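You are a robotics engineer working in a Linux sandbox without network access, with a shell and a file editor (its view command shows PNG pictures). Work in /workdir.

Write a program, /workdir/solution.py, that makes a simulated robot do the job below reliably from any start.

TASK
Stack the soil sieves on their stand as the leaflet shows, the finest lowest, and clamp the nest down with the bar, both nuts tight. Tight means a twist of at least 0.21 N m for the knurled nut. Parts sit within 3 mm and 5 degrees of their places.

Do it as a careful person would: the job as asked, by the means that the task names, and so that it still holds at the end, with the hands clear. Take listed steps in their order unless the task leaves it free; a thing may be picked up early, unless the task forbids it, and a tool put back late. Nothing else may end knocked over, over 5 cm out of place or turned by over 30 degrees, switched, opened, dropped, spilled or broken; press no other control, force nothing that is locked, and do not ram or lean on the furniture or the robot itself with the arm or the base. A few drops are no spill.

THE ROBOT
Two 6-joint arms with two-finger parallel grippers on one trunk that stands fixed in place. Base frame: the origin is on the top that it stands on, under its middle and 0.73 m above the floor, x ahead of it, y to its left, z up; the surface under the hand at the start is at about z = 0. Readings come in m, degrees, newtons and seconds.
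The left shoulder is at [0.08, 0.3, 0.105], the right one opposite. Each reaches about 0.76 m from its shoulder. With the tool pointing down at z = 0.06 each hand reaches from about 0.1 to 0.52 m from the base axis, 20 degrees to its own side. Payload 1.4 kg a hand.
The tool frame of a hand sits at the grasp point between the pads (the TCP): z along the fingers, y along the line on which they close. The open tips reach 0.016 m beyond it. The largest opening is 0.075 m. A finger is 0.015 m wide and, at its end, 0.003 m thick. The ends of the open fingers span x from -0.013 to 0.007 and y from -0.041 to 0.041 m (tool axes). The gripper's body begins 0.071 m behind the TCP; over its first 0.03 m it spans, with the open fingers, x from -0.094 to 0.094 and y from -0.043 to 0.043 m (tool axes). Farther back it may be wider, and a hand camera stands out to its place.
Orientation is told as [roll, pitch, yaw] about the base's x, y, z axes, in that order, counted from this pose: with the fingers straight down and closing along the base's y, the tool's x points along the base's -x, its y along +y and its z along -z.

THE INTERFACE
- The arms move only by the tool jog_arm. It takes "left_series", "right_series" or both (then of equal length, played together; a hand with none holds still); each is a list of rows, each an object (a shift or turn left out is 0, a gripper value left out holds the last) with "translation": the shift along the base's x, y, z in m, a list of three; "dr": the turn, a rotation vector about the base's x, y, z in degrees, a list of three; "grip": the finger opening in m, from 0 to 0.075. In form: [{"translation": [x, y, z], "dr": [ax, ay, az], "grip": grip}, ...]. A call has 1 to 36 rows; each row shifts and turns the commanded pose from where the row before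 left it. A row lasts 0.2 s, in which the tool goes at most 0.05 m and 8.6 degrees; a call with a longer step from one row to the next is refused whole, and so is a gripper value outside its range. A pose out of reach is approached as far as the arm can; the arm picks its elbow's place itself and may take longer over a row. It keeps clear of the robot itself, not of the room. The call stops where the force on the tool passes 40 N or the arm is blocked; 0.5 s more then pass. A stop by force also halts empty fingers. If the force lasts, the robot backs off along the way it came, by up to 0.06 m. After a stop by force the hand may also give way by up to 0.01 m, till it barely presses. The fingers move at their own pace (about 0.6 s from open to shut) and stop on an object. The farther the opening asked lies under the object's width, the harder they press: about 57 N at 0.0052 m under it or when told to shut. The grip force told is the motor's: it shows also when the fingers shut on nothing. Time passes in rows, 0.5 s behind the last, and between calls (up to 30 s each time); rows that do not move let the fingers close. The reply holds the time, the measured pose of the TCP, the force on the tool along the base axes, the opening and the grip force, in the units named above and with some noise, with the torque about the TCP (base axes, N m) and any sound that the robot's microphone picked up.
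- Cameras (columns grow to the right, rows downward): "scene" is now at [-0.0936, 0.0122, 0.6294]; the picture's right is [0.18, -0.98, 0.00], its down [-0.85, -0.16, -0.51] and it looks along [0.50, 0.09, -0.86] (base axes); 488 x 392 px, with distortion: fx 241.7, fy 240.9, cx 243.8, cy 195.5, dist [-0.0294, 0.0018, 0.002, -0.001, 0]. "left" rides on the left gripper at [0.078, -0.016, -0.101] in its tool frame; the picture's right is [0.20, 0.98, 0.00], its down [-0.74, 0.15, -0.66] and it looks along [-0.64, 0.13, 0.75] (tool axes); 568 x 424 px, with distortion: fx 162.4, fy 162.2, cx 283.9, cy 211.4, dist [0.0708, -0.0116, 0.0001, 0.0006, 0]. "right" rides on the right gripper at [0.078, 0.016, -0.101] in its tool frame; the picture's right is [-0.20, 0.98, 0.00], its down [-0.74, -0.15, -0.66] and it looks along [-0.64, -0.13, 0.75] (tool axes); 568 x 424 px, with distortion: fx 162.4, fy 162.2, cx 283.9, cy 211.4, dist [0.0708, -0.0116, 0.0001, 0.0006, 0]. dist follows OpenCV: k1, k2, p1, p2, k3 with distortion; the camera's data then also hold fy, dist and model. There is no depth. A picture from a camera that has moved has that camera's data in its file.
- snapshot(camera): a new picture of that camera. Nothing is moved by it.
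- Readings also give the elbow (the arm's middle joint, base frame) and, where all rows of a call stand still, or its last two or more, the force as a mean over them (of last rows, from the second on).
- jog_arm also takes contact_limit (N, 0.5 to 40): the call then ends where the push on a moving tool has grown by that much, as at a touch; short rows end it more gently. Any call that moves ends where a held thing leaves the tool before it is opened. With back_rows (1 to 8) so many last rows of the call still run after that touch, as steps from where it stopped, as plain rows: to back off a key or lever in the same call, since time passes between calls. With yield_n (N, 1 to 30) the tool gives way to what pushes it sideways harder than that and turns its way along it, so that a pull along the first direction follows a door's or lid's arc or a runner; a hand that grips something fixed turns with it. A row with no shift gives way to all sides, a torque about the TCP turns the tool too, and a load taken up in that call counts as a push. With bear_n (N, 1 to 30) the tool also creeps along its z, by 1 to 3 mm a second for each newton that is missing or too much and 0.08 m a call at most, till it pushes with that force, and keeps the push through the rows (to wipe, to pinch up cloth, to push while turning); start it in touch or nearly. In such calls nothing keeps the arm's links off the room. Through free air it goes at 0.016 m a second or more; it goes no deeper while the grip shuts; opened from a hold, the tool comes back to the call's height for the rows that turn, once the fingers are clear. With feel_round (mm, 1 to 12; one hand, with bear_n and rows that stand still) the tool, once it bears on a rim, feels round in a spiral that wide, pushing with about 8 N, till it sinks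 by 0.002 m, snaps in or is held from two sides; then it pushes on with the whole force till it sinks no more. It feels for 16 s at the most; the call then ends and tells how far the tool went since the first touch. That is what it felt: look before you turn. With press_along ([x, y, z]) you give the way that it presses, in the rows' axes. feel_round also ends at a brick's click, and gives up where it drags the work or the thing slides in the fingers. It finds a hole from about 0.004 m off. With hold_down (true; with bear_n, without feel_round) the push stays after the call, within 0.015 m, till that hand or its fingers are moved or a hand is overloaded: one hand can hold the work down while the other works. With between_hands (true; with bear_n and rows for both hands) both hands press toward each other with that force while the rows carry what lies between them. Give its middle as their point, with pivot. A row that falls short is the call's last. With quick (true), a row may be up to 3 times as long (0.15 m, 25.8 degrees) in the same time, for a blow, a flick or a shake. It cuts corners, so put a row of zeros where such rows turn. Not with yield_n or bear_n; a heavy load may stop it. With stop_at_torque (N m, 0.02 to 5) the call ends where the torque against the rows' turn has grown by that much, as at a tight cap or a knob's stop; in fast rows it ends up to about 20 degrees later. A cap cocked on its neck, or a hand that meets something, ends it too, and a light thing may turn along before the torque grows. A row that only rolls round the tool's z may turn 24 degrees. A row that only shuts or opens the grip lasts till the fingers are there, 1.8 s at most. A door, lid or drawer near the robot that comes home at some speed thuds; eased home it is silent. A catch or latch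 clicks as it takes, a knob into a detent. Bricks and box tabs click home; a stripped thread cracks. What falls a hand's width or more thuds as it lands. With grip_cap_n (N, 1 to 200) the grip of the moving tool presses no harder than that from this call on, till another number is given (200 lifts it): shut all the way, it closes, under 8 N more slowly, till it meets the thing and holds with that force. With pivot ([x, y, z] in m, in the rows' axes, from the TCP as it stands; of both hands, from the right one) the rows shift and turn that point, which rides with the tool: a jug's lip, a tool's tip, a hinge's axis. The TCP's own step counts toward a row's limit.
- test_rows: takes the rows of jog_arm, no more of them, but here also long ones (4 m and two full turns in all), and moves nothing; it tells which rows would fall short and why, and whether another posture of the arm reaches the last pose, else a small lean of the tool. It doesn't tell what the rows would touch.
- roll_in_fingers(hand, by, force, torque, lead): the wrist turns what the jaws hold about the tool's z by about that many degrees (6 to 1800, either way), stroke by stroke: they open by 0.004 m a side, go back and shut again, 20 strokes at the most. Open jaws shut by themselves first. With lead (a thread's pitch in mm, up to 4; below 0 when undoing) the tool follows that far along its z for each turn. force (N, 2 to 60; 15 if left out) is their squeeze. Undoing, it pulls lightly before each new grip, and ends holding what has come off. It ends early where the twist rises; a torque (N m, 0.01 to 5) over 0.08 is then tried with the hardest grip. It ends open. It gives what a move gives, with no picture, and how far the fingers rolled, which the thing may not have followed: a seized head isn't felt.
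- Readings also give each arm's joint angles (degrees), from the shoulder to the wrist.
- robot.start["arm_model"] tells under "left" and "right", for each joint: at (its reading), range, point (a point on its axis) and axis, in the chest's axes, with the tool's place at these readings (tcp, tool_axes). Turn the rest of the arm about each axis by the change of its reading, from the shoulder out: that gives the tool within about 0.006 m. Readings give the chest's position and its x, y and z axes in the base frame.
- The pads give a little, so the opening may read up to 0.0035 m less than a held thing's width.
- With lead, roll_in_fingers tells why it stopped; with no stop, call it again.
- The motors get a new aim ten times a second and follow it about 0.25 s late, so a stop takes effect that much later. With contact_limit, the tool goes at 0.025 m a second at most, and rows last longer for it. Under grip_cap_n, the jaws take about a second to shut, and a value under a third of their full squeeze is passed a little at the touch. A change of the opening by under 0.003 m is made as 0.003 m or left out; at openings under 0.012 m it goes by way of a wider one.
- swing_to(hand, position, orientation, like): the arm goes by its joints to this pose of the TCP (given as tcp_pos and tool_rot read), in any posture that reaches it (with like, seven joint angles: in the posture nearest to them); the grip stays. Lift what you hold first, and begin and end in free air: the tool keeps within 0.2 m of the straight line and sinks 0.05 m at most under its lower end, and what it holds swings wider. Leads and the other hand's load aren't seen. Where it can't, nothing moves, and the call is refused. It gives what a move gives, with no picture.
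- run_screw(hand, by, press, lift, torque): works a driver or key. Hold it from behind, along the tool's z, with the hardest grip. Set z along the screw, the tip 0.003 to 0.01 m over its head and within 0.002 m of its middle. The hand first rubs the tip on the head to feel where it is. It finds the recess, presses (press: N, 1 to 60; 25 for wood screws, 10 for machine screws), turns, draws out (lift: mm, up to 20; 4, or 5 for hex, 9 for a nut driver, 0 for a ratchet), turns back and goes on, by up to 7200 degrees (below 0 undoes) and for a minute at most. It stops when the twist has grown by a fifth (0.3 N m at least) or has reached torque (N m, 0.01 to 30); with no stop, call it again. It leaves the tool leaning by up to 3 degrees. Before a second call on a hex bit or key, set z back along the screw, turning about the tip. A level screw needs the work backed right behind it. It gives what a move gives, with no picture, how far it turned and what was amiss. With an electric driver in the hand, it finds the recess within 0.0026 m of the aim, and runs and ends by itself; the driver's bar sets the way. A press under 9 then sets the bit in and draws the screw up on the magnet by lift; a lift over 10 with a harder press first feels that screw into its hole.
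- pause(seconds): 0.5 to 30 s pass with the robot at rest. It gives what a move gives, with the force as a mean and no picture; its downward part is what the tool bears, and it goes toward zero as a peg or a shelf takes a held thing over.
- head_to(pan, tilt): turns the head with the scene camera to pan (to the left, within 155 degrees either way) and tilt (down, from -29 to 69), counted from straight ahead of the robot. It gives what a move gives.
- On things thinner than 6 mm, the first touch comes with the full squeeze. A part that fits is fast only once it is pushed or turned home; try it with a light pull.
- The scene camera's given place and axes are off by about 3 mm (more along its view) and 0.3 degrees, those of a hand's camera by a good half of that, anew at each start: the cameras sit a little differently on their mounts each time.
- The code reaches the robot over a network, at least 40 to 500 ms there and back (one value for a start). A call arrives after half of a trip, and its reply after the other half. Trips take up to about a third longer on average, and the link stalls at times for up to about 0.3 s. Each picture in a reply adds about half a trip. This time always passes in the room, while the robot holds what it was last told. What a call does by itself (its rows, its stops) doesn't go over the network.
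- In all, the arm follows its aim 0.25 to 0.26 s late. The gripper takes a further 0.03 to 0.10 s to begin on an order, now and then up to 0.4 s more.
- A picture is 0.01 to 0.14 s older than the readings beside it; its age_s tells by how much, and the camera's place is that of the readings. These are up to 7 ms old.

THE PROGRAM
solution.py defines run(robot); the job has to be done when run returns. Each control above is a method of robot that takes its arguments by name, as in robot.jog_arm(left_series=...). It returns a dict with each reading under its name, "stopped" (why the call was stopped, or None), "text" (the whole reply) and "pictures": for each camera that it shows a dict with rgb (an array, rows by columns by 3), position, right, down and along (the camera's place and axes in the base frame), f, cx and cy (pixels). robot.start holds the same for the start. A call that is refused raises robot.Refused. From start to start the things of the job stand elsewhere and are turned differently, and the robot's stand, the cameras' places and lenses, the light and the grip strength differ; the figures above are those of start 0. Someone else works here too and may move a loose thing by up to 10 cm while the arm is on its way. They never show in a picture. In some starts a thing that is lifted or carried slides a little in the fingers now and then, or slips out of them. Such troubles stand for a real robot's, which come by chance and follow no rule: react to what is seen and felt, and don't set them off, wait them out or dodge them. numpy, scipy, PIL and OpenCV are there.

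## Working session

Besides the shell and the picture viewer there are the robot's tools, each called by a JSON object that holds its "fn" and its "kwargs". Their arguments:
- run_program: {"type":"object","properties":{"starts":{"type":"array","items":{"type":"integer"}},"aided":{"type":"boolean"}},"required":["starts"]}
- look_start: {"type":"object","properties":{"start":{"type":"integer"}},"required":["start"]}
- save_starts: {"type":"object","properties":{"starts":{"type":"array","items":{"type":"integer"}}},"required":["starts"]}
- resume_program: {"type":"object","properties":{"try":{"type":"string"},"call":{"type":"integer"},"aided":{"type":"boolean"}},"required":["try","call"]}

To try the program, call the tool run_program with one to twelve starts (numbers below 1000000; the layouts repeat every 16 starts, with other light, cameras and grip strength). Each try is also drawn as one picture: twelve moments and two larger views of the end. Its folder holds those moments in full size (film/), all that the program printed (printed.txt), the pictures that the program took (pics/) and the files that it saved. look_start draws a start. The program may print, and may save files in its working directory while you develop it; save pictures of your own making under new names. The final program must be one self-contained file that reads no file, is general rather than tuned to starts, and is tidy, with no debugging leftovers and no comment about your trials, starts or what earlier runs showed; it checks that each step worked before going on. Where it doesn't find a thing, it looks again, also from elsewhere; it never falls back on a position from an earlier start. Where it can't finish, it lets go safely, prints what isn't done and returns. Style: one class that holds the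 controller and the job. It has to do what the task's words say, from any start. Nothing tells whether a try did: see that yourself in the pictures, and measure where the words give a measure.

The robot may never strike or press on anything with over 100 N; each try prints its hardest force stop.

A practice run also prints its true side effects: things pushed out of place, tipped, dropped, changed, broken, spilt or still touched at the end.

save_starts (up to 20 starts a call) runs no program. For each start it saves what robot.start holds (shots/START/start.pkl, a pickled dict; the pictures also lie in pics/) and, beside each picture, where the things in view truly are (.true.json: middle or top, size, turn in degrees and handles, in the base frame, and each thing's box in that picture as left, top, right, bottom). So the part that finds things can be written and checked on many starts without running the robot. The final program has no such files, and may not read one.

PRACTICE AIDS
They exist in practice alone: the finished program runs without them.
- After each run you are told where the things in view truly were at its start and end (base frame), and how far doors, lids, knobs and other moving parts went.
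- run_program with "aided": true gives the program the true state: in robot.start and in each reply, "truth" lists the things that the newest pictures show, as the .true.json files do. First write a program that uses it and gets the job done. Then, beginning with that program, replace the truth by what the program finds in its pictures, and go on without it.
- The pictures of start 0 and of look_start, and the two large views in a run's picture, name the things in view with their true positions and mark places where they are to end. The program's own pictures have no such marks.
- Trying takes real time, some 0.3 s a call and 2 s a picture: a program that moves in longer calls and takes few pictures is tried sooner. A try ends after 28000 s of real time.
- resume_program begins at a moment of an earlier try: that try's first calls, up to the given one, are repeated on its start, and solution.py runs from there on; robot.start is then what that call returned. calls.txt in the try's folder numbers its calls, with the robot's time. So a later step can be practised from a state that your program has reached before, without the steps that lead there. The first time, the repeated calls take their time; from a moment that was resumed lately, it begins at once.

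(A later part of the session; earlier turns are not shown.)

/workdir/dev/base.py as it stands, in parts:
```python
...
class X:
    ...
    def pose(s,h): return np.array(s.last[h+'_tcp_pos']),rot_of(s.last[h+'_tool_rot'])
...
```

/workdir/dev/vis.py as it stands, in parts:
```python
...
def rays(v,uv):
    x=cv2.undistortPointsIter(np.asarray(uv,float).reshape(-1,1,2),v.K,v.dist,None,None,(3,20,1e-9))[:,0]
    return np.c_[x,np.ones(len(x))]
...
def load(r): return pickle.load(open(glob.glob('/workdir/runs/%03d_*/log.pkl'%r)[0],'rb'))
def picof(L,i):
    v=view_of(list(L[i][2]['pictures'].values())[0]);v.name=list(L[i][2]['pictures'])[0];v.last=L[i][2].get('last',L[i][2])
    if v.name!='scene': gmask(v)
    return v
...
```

View /workdir/dev/leaf.png

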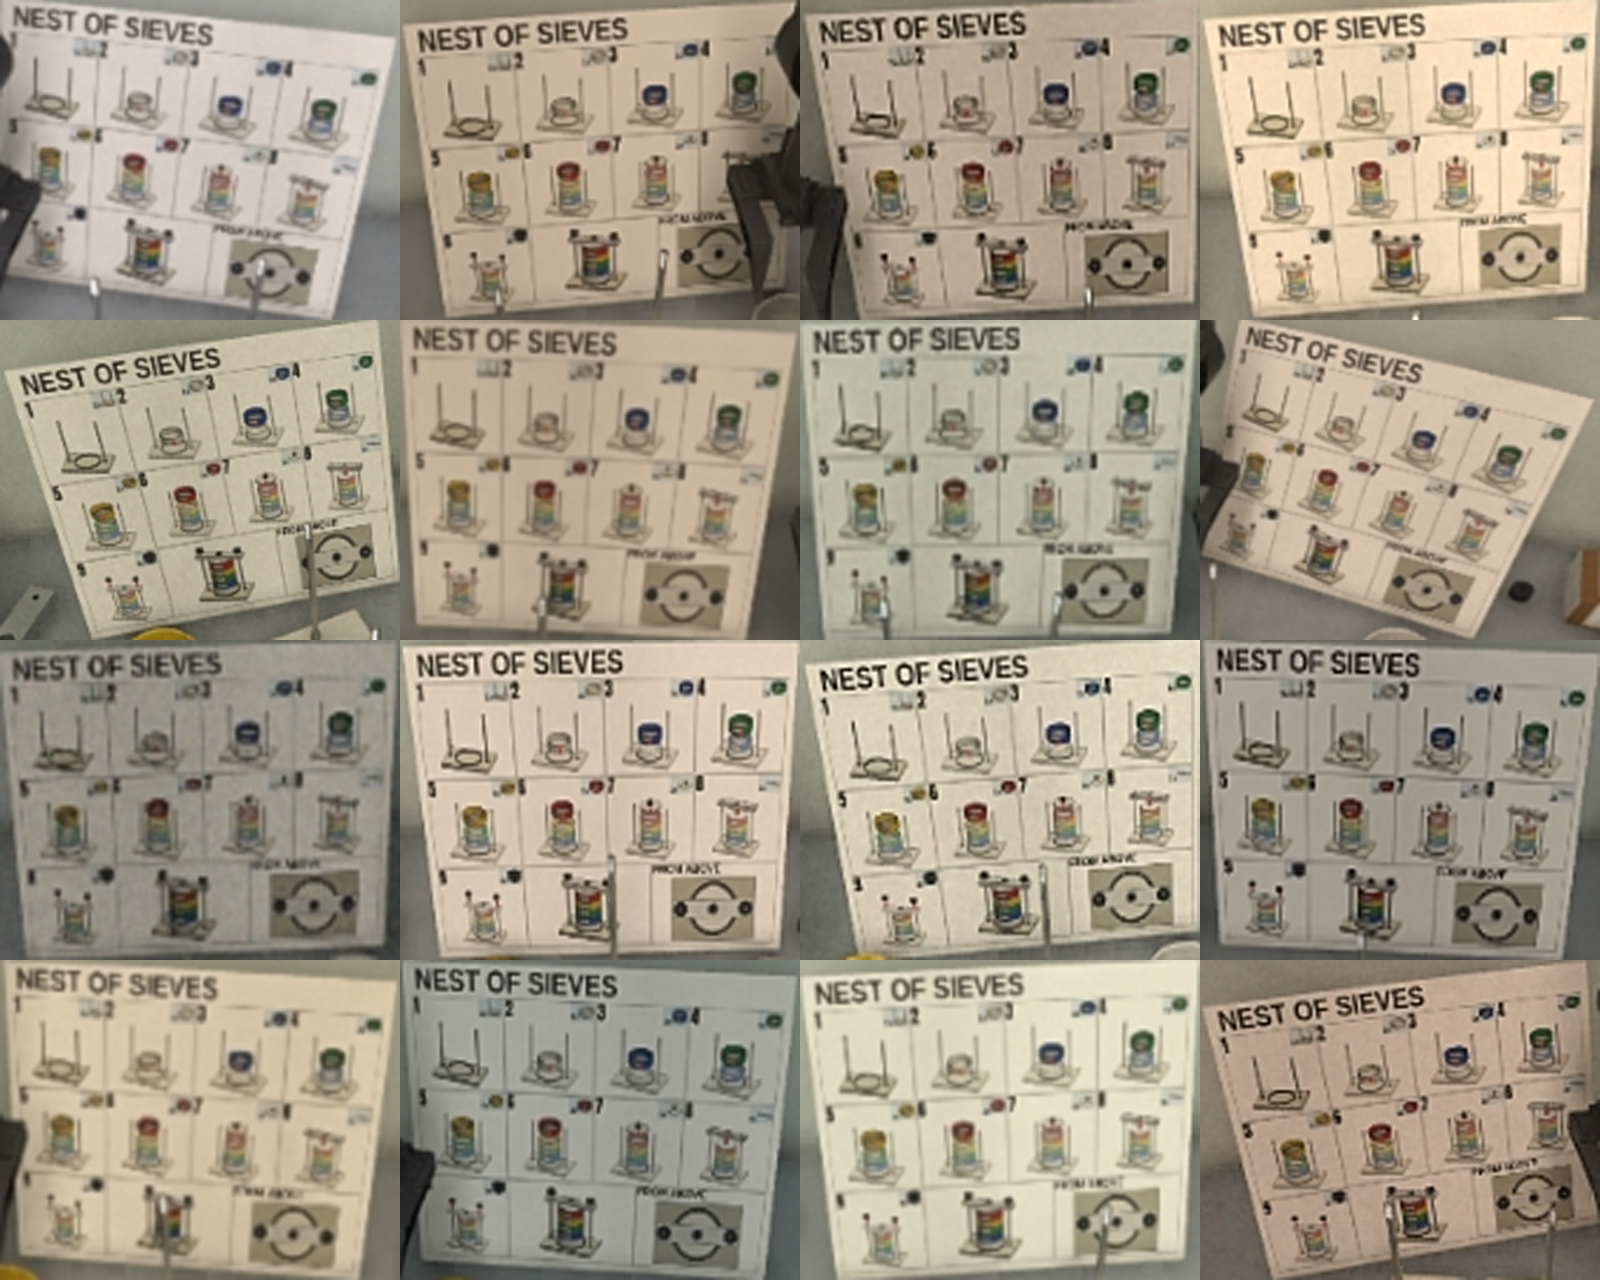

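View /workdir/dev/sheet.png

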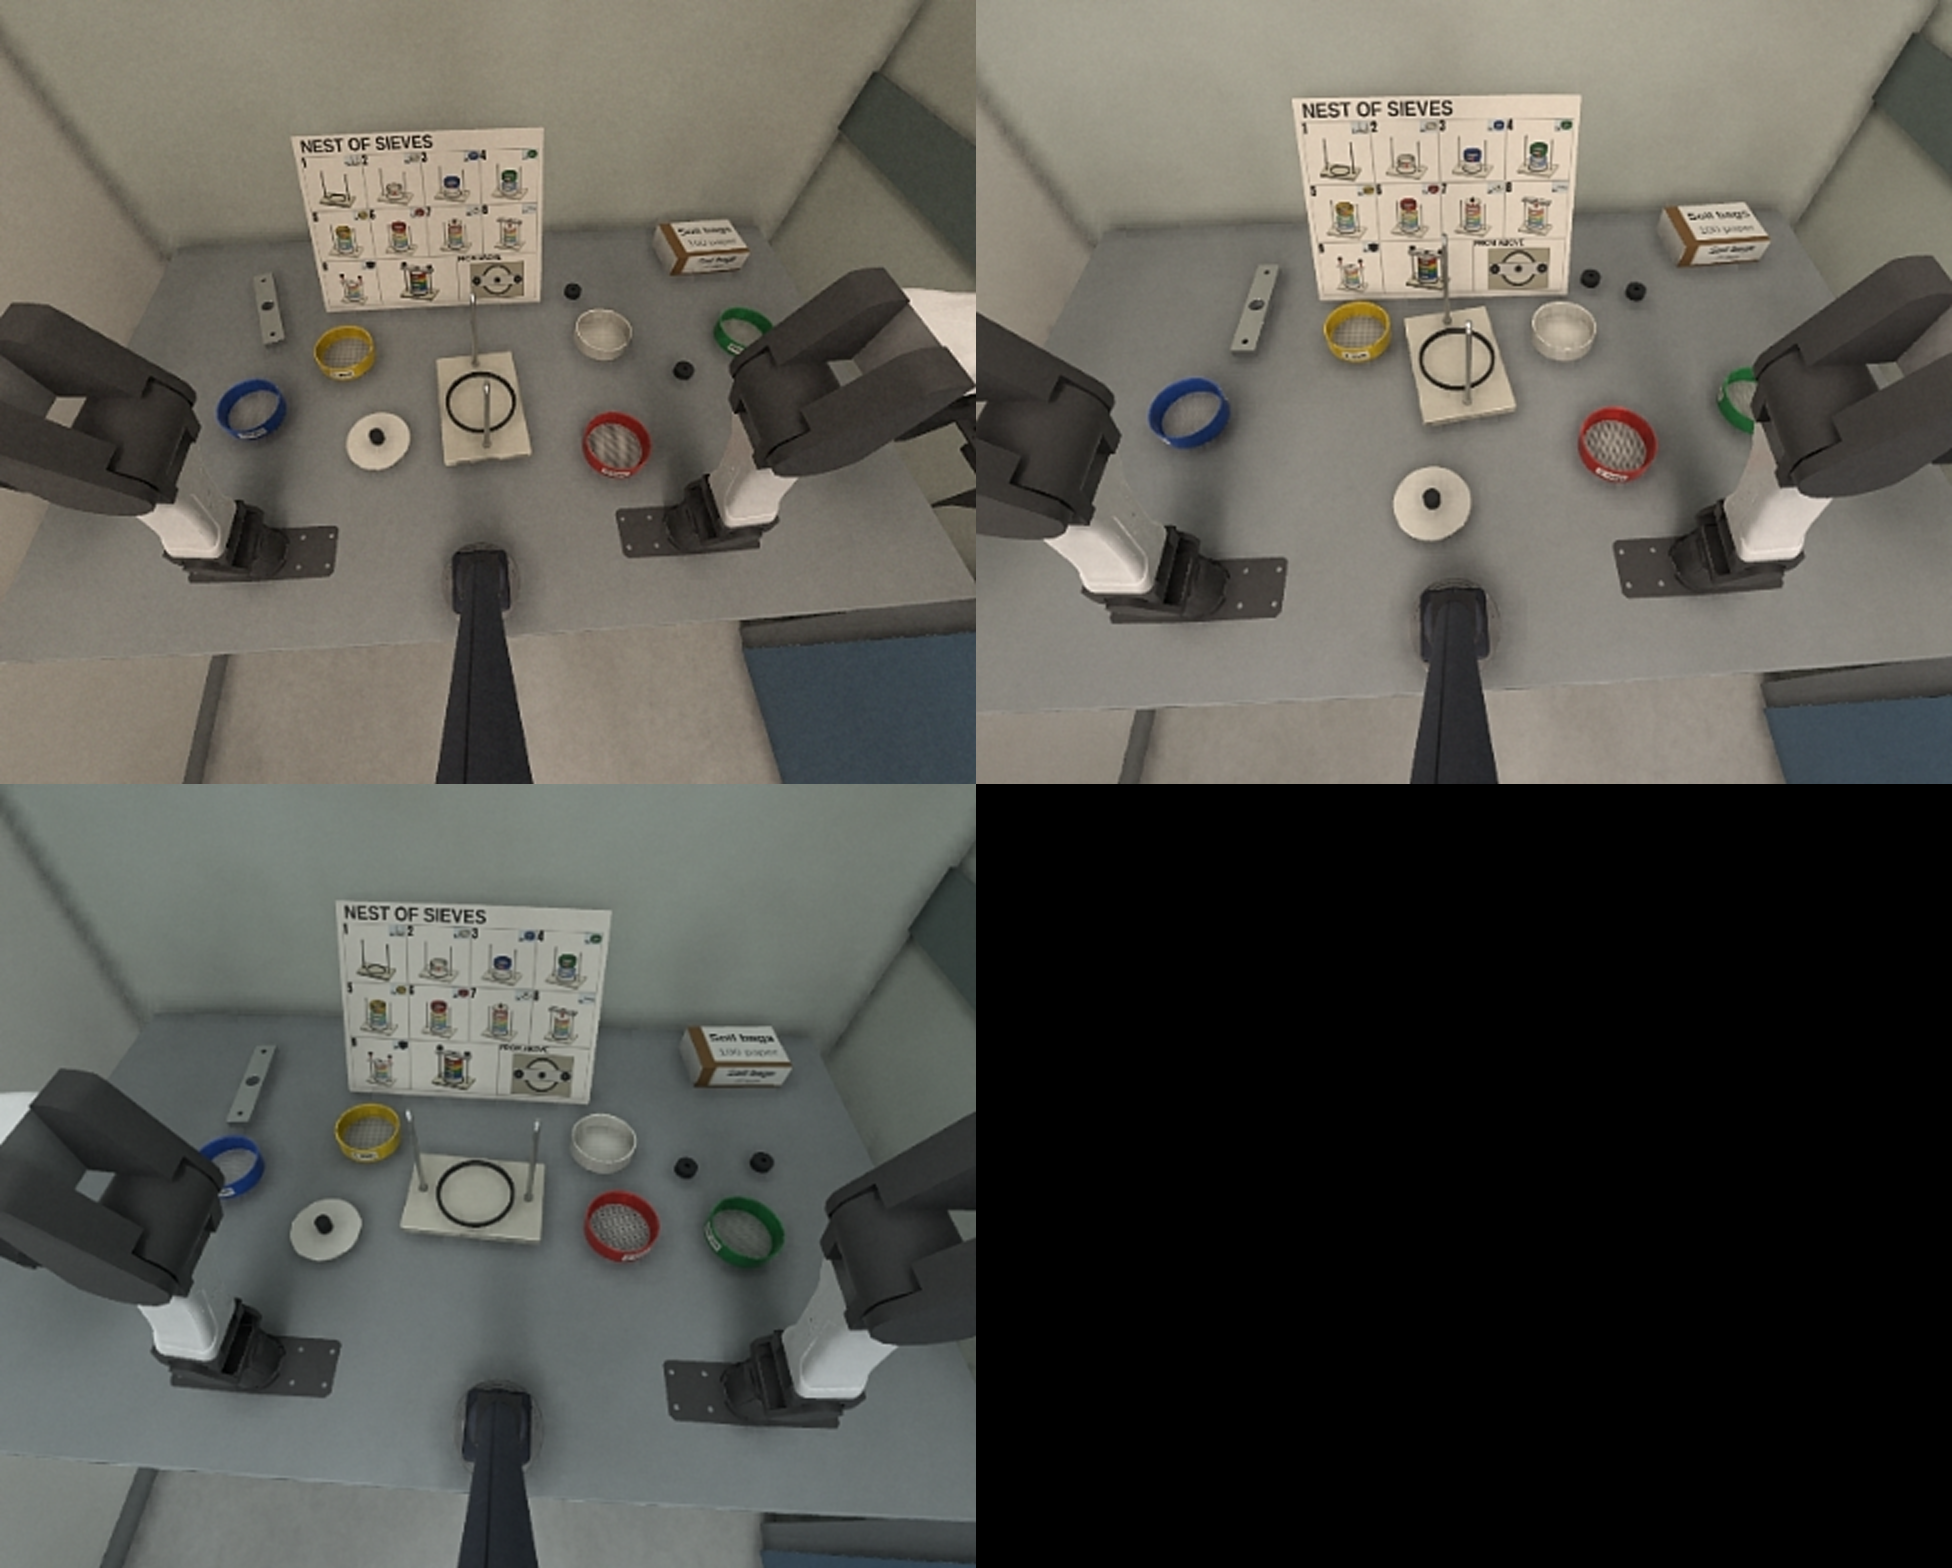

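```bash
cd /workdir/dev; cat > t.py <<'E'
from vis import *
def onz(v,uv,z):
    d=rays(v,np.array(uv)/2-.25)@v.pose[:3,:3].T;o=v.pose[:3,3]
    return o+d*((z-o[2])/d[:,2])[:,None]
def onx(v,uv,x):
    d=rays(v,np.array(uv)/2-.25)@v.pose[:3,:3].T;o=v.pose[:3,3]
    return o+d*((x-o[0])/d[:,0])[:,None]
L=pickle.load(open('/workdir/runs/006_start2/log.pkl','rb'));v=picof(L,119)
print(onz(v,[(326,311),(541,303)],0),onz(v,[(291,136),(543,127)],.265))
print('table',onz(v,[(172,250),(765,226),(975,600),(5,660),(20,620)],0))
print('plate',onz(v,[(337,526),(334,574),(187,583),(616,510),(622,557)],0))
L=pickle.load(open('/workdir/runs/006_start9/log.pkl','rb'));v=picof(L,119)
o=np.array([976,0])
print(onz(v,np.array([(1319,300),(1566,295)])-o,0),onz(v,np.array([(1292,97),(1581,94)])-o,.265))
print('table',onz(v,np.array([(1100,230),(1790,208),(1950,655),(980,710)])-o,0))
print('packet',onz(v,np.array([(1659,205),(1752,201),(1771,232),(1670,237)])-o,.05))
print([t for t in L[119][2].get('truth',[]) if 'leaf' in t['name'] or 'pack' in t['name'] or 'stand' in t['name']])
p=L[119][2]['pictures']['scene'];print({k:p[k] for k in p if k!='rgb'})
p=L[0][2]['pictures']['left'];print({k:p[k] for k in p if k!='rgb'})
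print(L[0][2]['arm_model']['left'])
E
python3 t.py; ls ../runs/006_start2; head -20 ../runs/006_start2/calls.txt
```

```text
[[ 0.5222  0.2816  0.    ]
 [ 0.5173 -0.1475  0.    ]] [[ 0.6745  0.2809  0.265 ]
 [ 0.6751 -0.1447  0.265 ]]
table [[ 0.7368  0.6608  0.    ]
 [ 0.7405 -0.713   0.    ]
 [-0.0672 -0.6779  0.    ]
 [-0.0579  0.614  -0.    ]
 [-0.0114  0.6173  0.    ]]
plate [[ 0.093   0.2049  0.    ]
 [ 0.0268  0.2009  0.    ]
 [ 0.0255  0.4024  0.    ]
 [ 0.0917 -0.2056  0.    ]
 [ 0.025  -0.1996  0.    ]]
[[ 0.5283  0.213   0.    ]
 [ 0.5183 -0.2104  0.    ]] [[ 0.6807  0.2072  0.265 ]
 [ 0.6673 -0.2138  0.265 ]]
table [[ 0.7427  0.6626  0.    ]
 [ 0.7413 -0.7071  0.    ]
 [-0.0612 -0.5626  0.    ]
 [-0.0583  0.5194  0.    ]]
packet [[ 0.6917 -0.4053  0.05  ]
 [ 0.6983 -0.5865  0.05  ]
 [ 0.6091 -0.5873  0.05  ]
 [ 0.6017 -0.4002  0.05  ]]
[{'name': 'sieve stand', 'centre': [0.376, -0.019, 0.096], 'size': [0.2, 0.135, 0.191], 'yaw': 9.0, 'tilt': 0, 'foot_top_z': [0.0, 0.191]}]
{'position': array([-0.0896, -0.0036,  0.6327]), 'right': array([-0.0511, -0.9987,  0.    ]), 'down': array([-0.8334,  0.0426, -0.551 ]), 'along': array([ 0.5503, -0.0281, -0.8345]), 'f': 253.1, 'cx': 243.8, 'cy': 195.5, 'fy': 252.2, 'dist': array([-0.0294,  0.0018,  0.002 , -0.001 ,  0.    ]), 'model': 'radial', 'age_s': 0.02}
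{'position': array([0.3207, 0.2819, 0.222 ]), 'right': array([-0.2052,  0.9786, -0.0082]), 'down': array([0.7327, 0.1592, 0.6618]), 'along': array([ 0.649 ,  0.1298, -0.7497]), 'f': 162.4, 'cx': 283.9, 'cy': 211.4, 'fy': 162.2, 'dist': array([ 0.0708, -0.0116,  0.0001,  0.0006,  0.    ]), 'model': 'radial', 'age_s': 0.029}
{'at': [0.29, 24.6, 0.0, 75.37, 79.59, 89.63, 0.43], 'range': [[-148.0, 173.0], [-88.0, 118.0], [0.0, 0.0], [2.0, 175.0], [-88.0, 88.0], [2.0, 178.0], [-118.0, 118.0]], 'point': [[0.06, 0.3, -0.0409], [0.08, 0.2999, 0.0], [0.08, 0.2999, 0.0], [0.1899, 0.2993, 0.2401], [0.4416, 0.2981, 0.2567], [0.4817, 0.2979, 0.183], [0.4424, 0.2979, 0.1474]], 'axis': [[0.0, 0.0, -1.0], [0.005, 1.0, 0.0], [0.0, 0.0, 0.0], [0.005, 1.0, 0.0], [0.005, 1.0, 0.0], [1.0, -0.005, 0.0076], [-0.0075, 0.0064, 1.0]], 'slides': [False, False, False, False, False, False, False], 'tcp': [0.3994, 0.2969, 0.0161], 'tool_axes': [[-1.0, -0.0026, -0.0075], [-0.0026, 1.0, -0.0065], [0.0075, -0.0064, -1.0]]}
calls.txt
film
film.png
log.pkl
pics
printed.txt
solution.py
1 2.0 s jog_arm
2 4.8 s jog_arm
3 5.0 s snapshot
4 6.6 s jog_arm
5 6.8 s snapshot
6 10.4 s jog_arm
7 10.7 s snapshot
8 14.5 s jog_arm
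9 14.7 s snapshot
10 17.3 s jog_arm
11 17.5 s snapshot
12 19.1 s jog_arm
13 19.4 s snapshot
14 22.2 s jog_arm
15 22.4 s snapshot
16 25.2 s jog_arm
17 25.4 s snapshot
18 27.0 s jog_arm
19 27.2 s snapshot
20 29.6 s jog_arm
```

{"fn": "save_starts", "kwargs": {"starts": [16,17,18,19,20,21,22,23,24,25,26,27,28,29,30,31]}}

```text
shots/16: start.pkl, pics/000_scene.true.json, pics/000_right.true.json, pics/000_left.true.json
shots/17: start.pkl, pics/000_scene.true.json, pics/000_right.true.json, pics/000_left.true.json
shots/18: start.pkl, pics/000_scene.true.json, pics/000_right.true.json, pics/000_left.true.json
shots/19: start.pkl, pics/000_scene.true.json, pics/000_right.true.json, pics/000_left.true.json
shots/20: start.pkl, pics/000_scene.true.json, pics/000_right.true.json, pics/000_left.true.json
shots/21: start.pkl, pics/000_scene.true.json, pics/000_right.true.json, pics/000_left.true.json
shots/22: start.pkl, pics/000_scene.true.json, pics/000_right.true.json, pics/000_left.true.json
shots/23: start.pkl, pics/000_scene.true.json, pics/000_right.true.json, pics/000_left.true.json
shots/24: start.pkl, pics/000_scene.true.json, pics/000_right.true.json, pics/000_left.true.json
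shots/25: start.pkl, pics/000_scene.true.json, pics/000_right.true.json, pics/000_left.true.json
shots/26: start.pkl, pics/000_scene.true.json, pics/000_right.true.json, pics/000_left.true.json
shots/27: start.pkl, pics/000_scene.true.json, pics/000_right.true.json, pics/000_left.true.json
shots/28: start.pkl, pics/000_scene.true.json, pics/000_right.true.json, pics/000_left.true.json
shots/29: start.pkl, pics/000_scene.true.json, pics/000_right.true.json, pics/000_left.true.json
shots/30: start.pkl, pics/000_scene.true.json, pics/000_right.true.json, pics/000_left.true.json
shots/31: start.pkl, pics/000_scene.true.json, pics/000_right.true.json, pics/000_left.true.json
```

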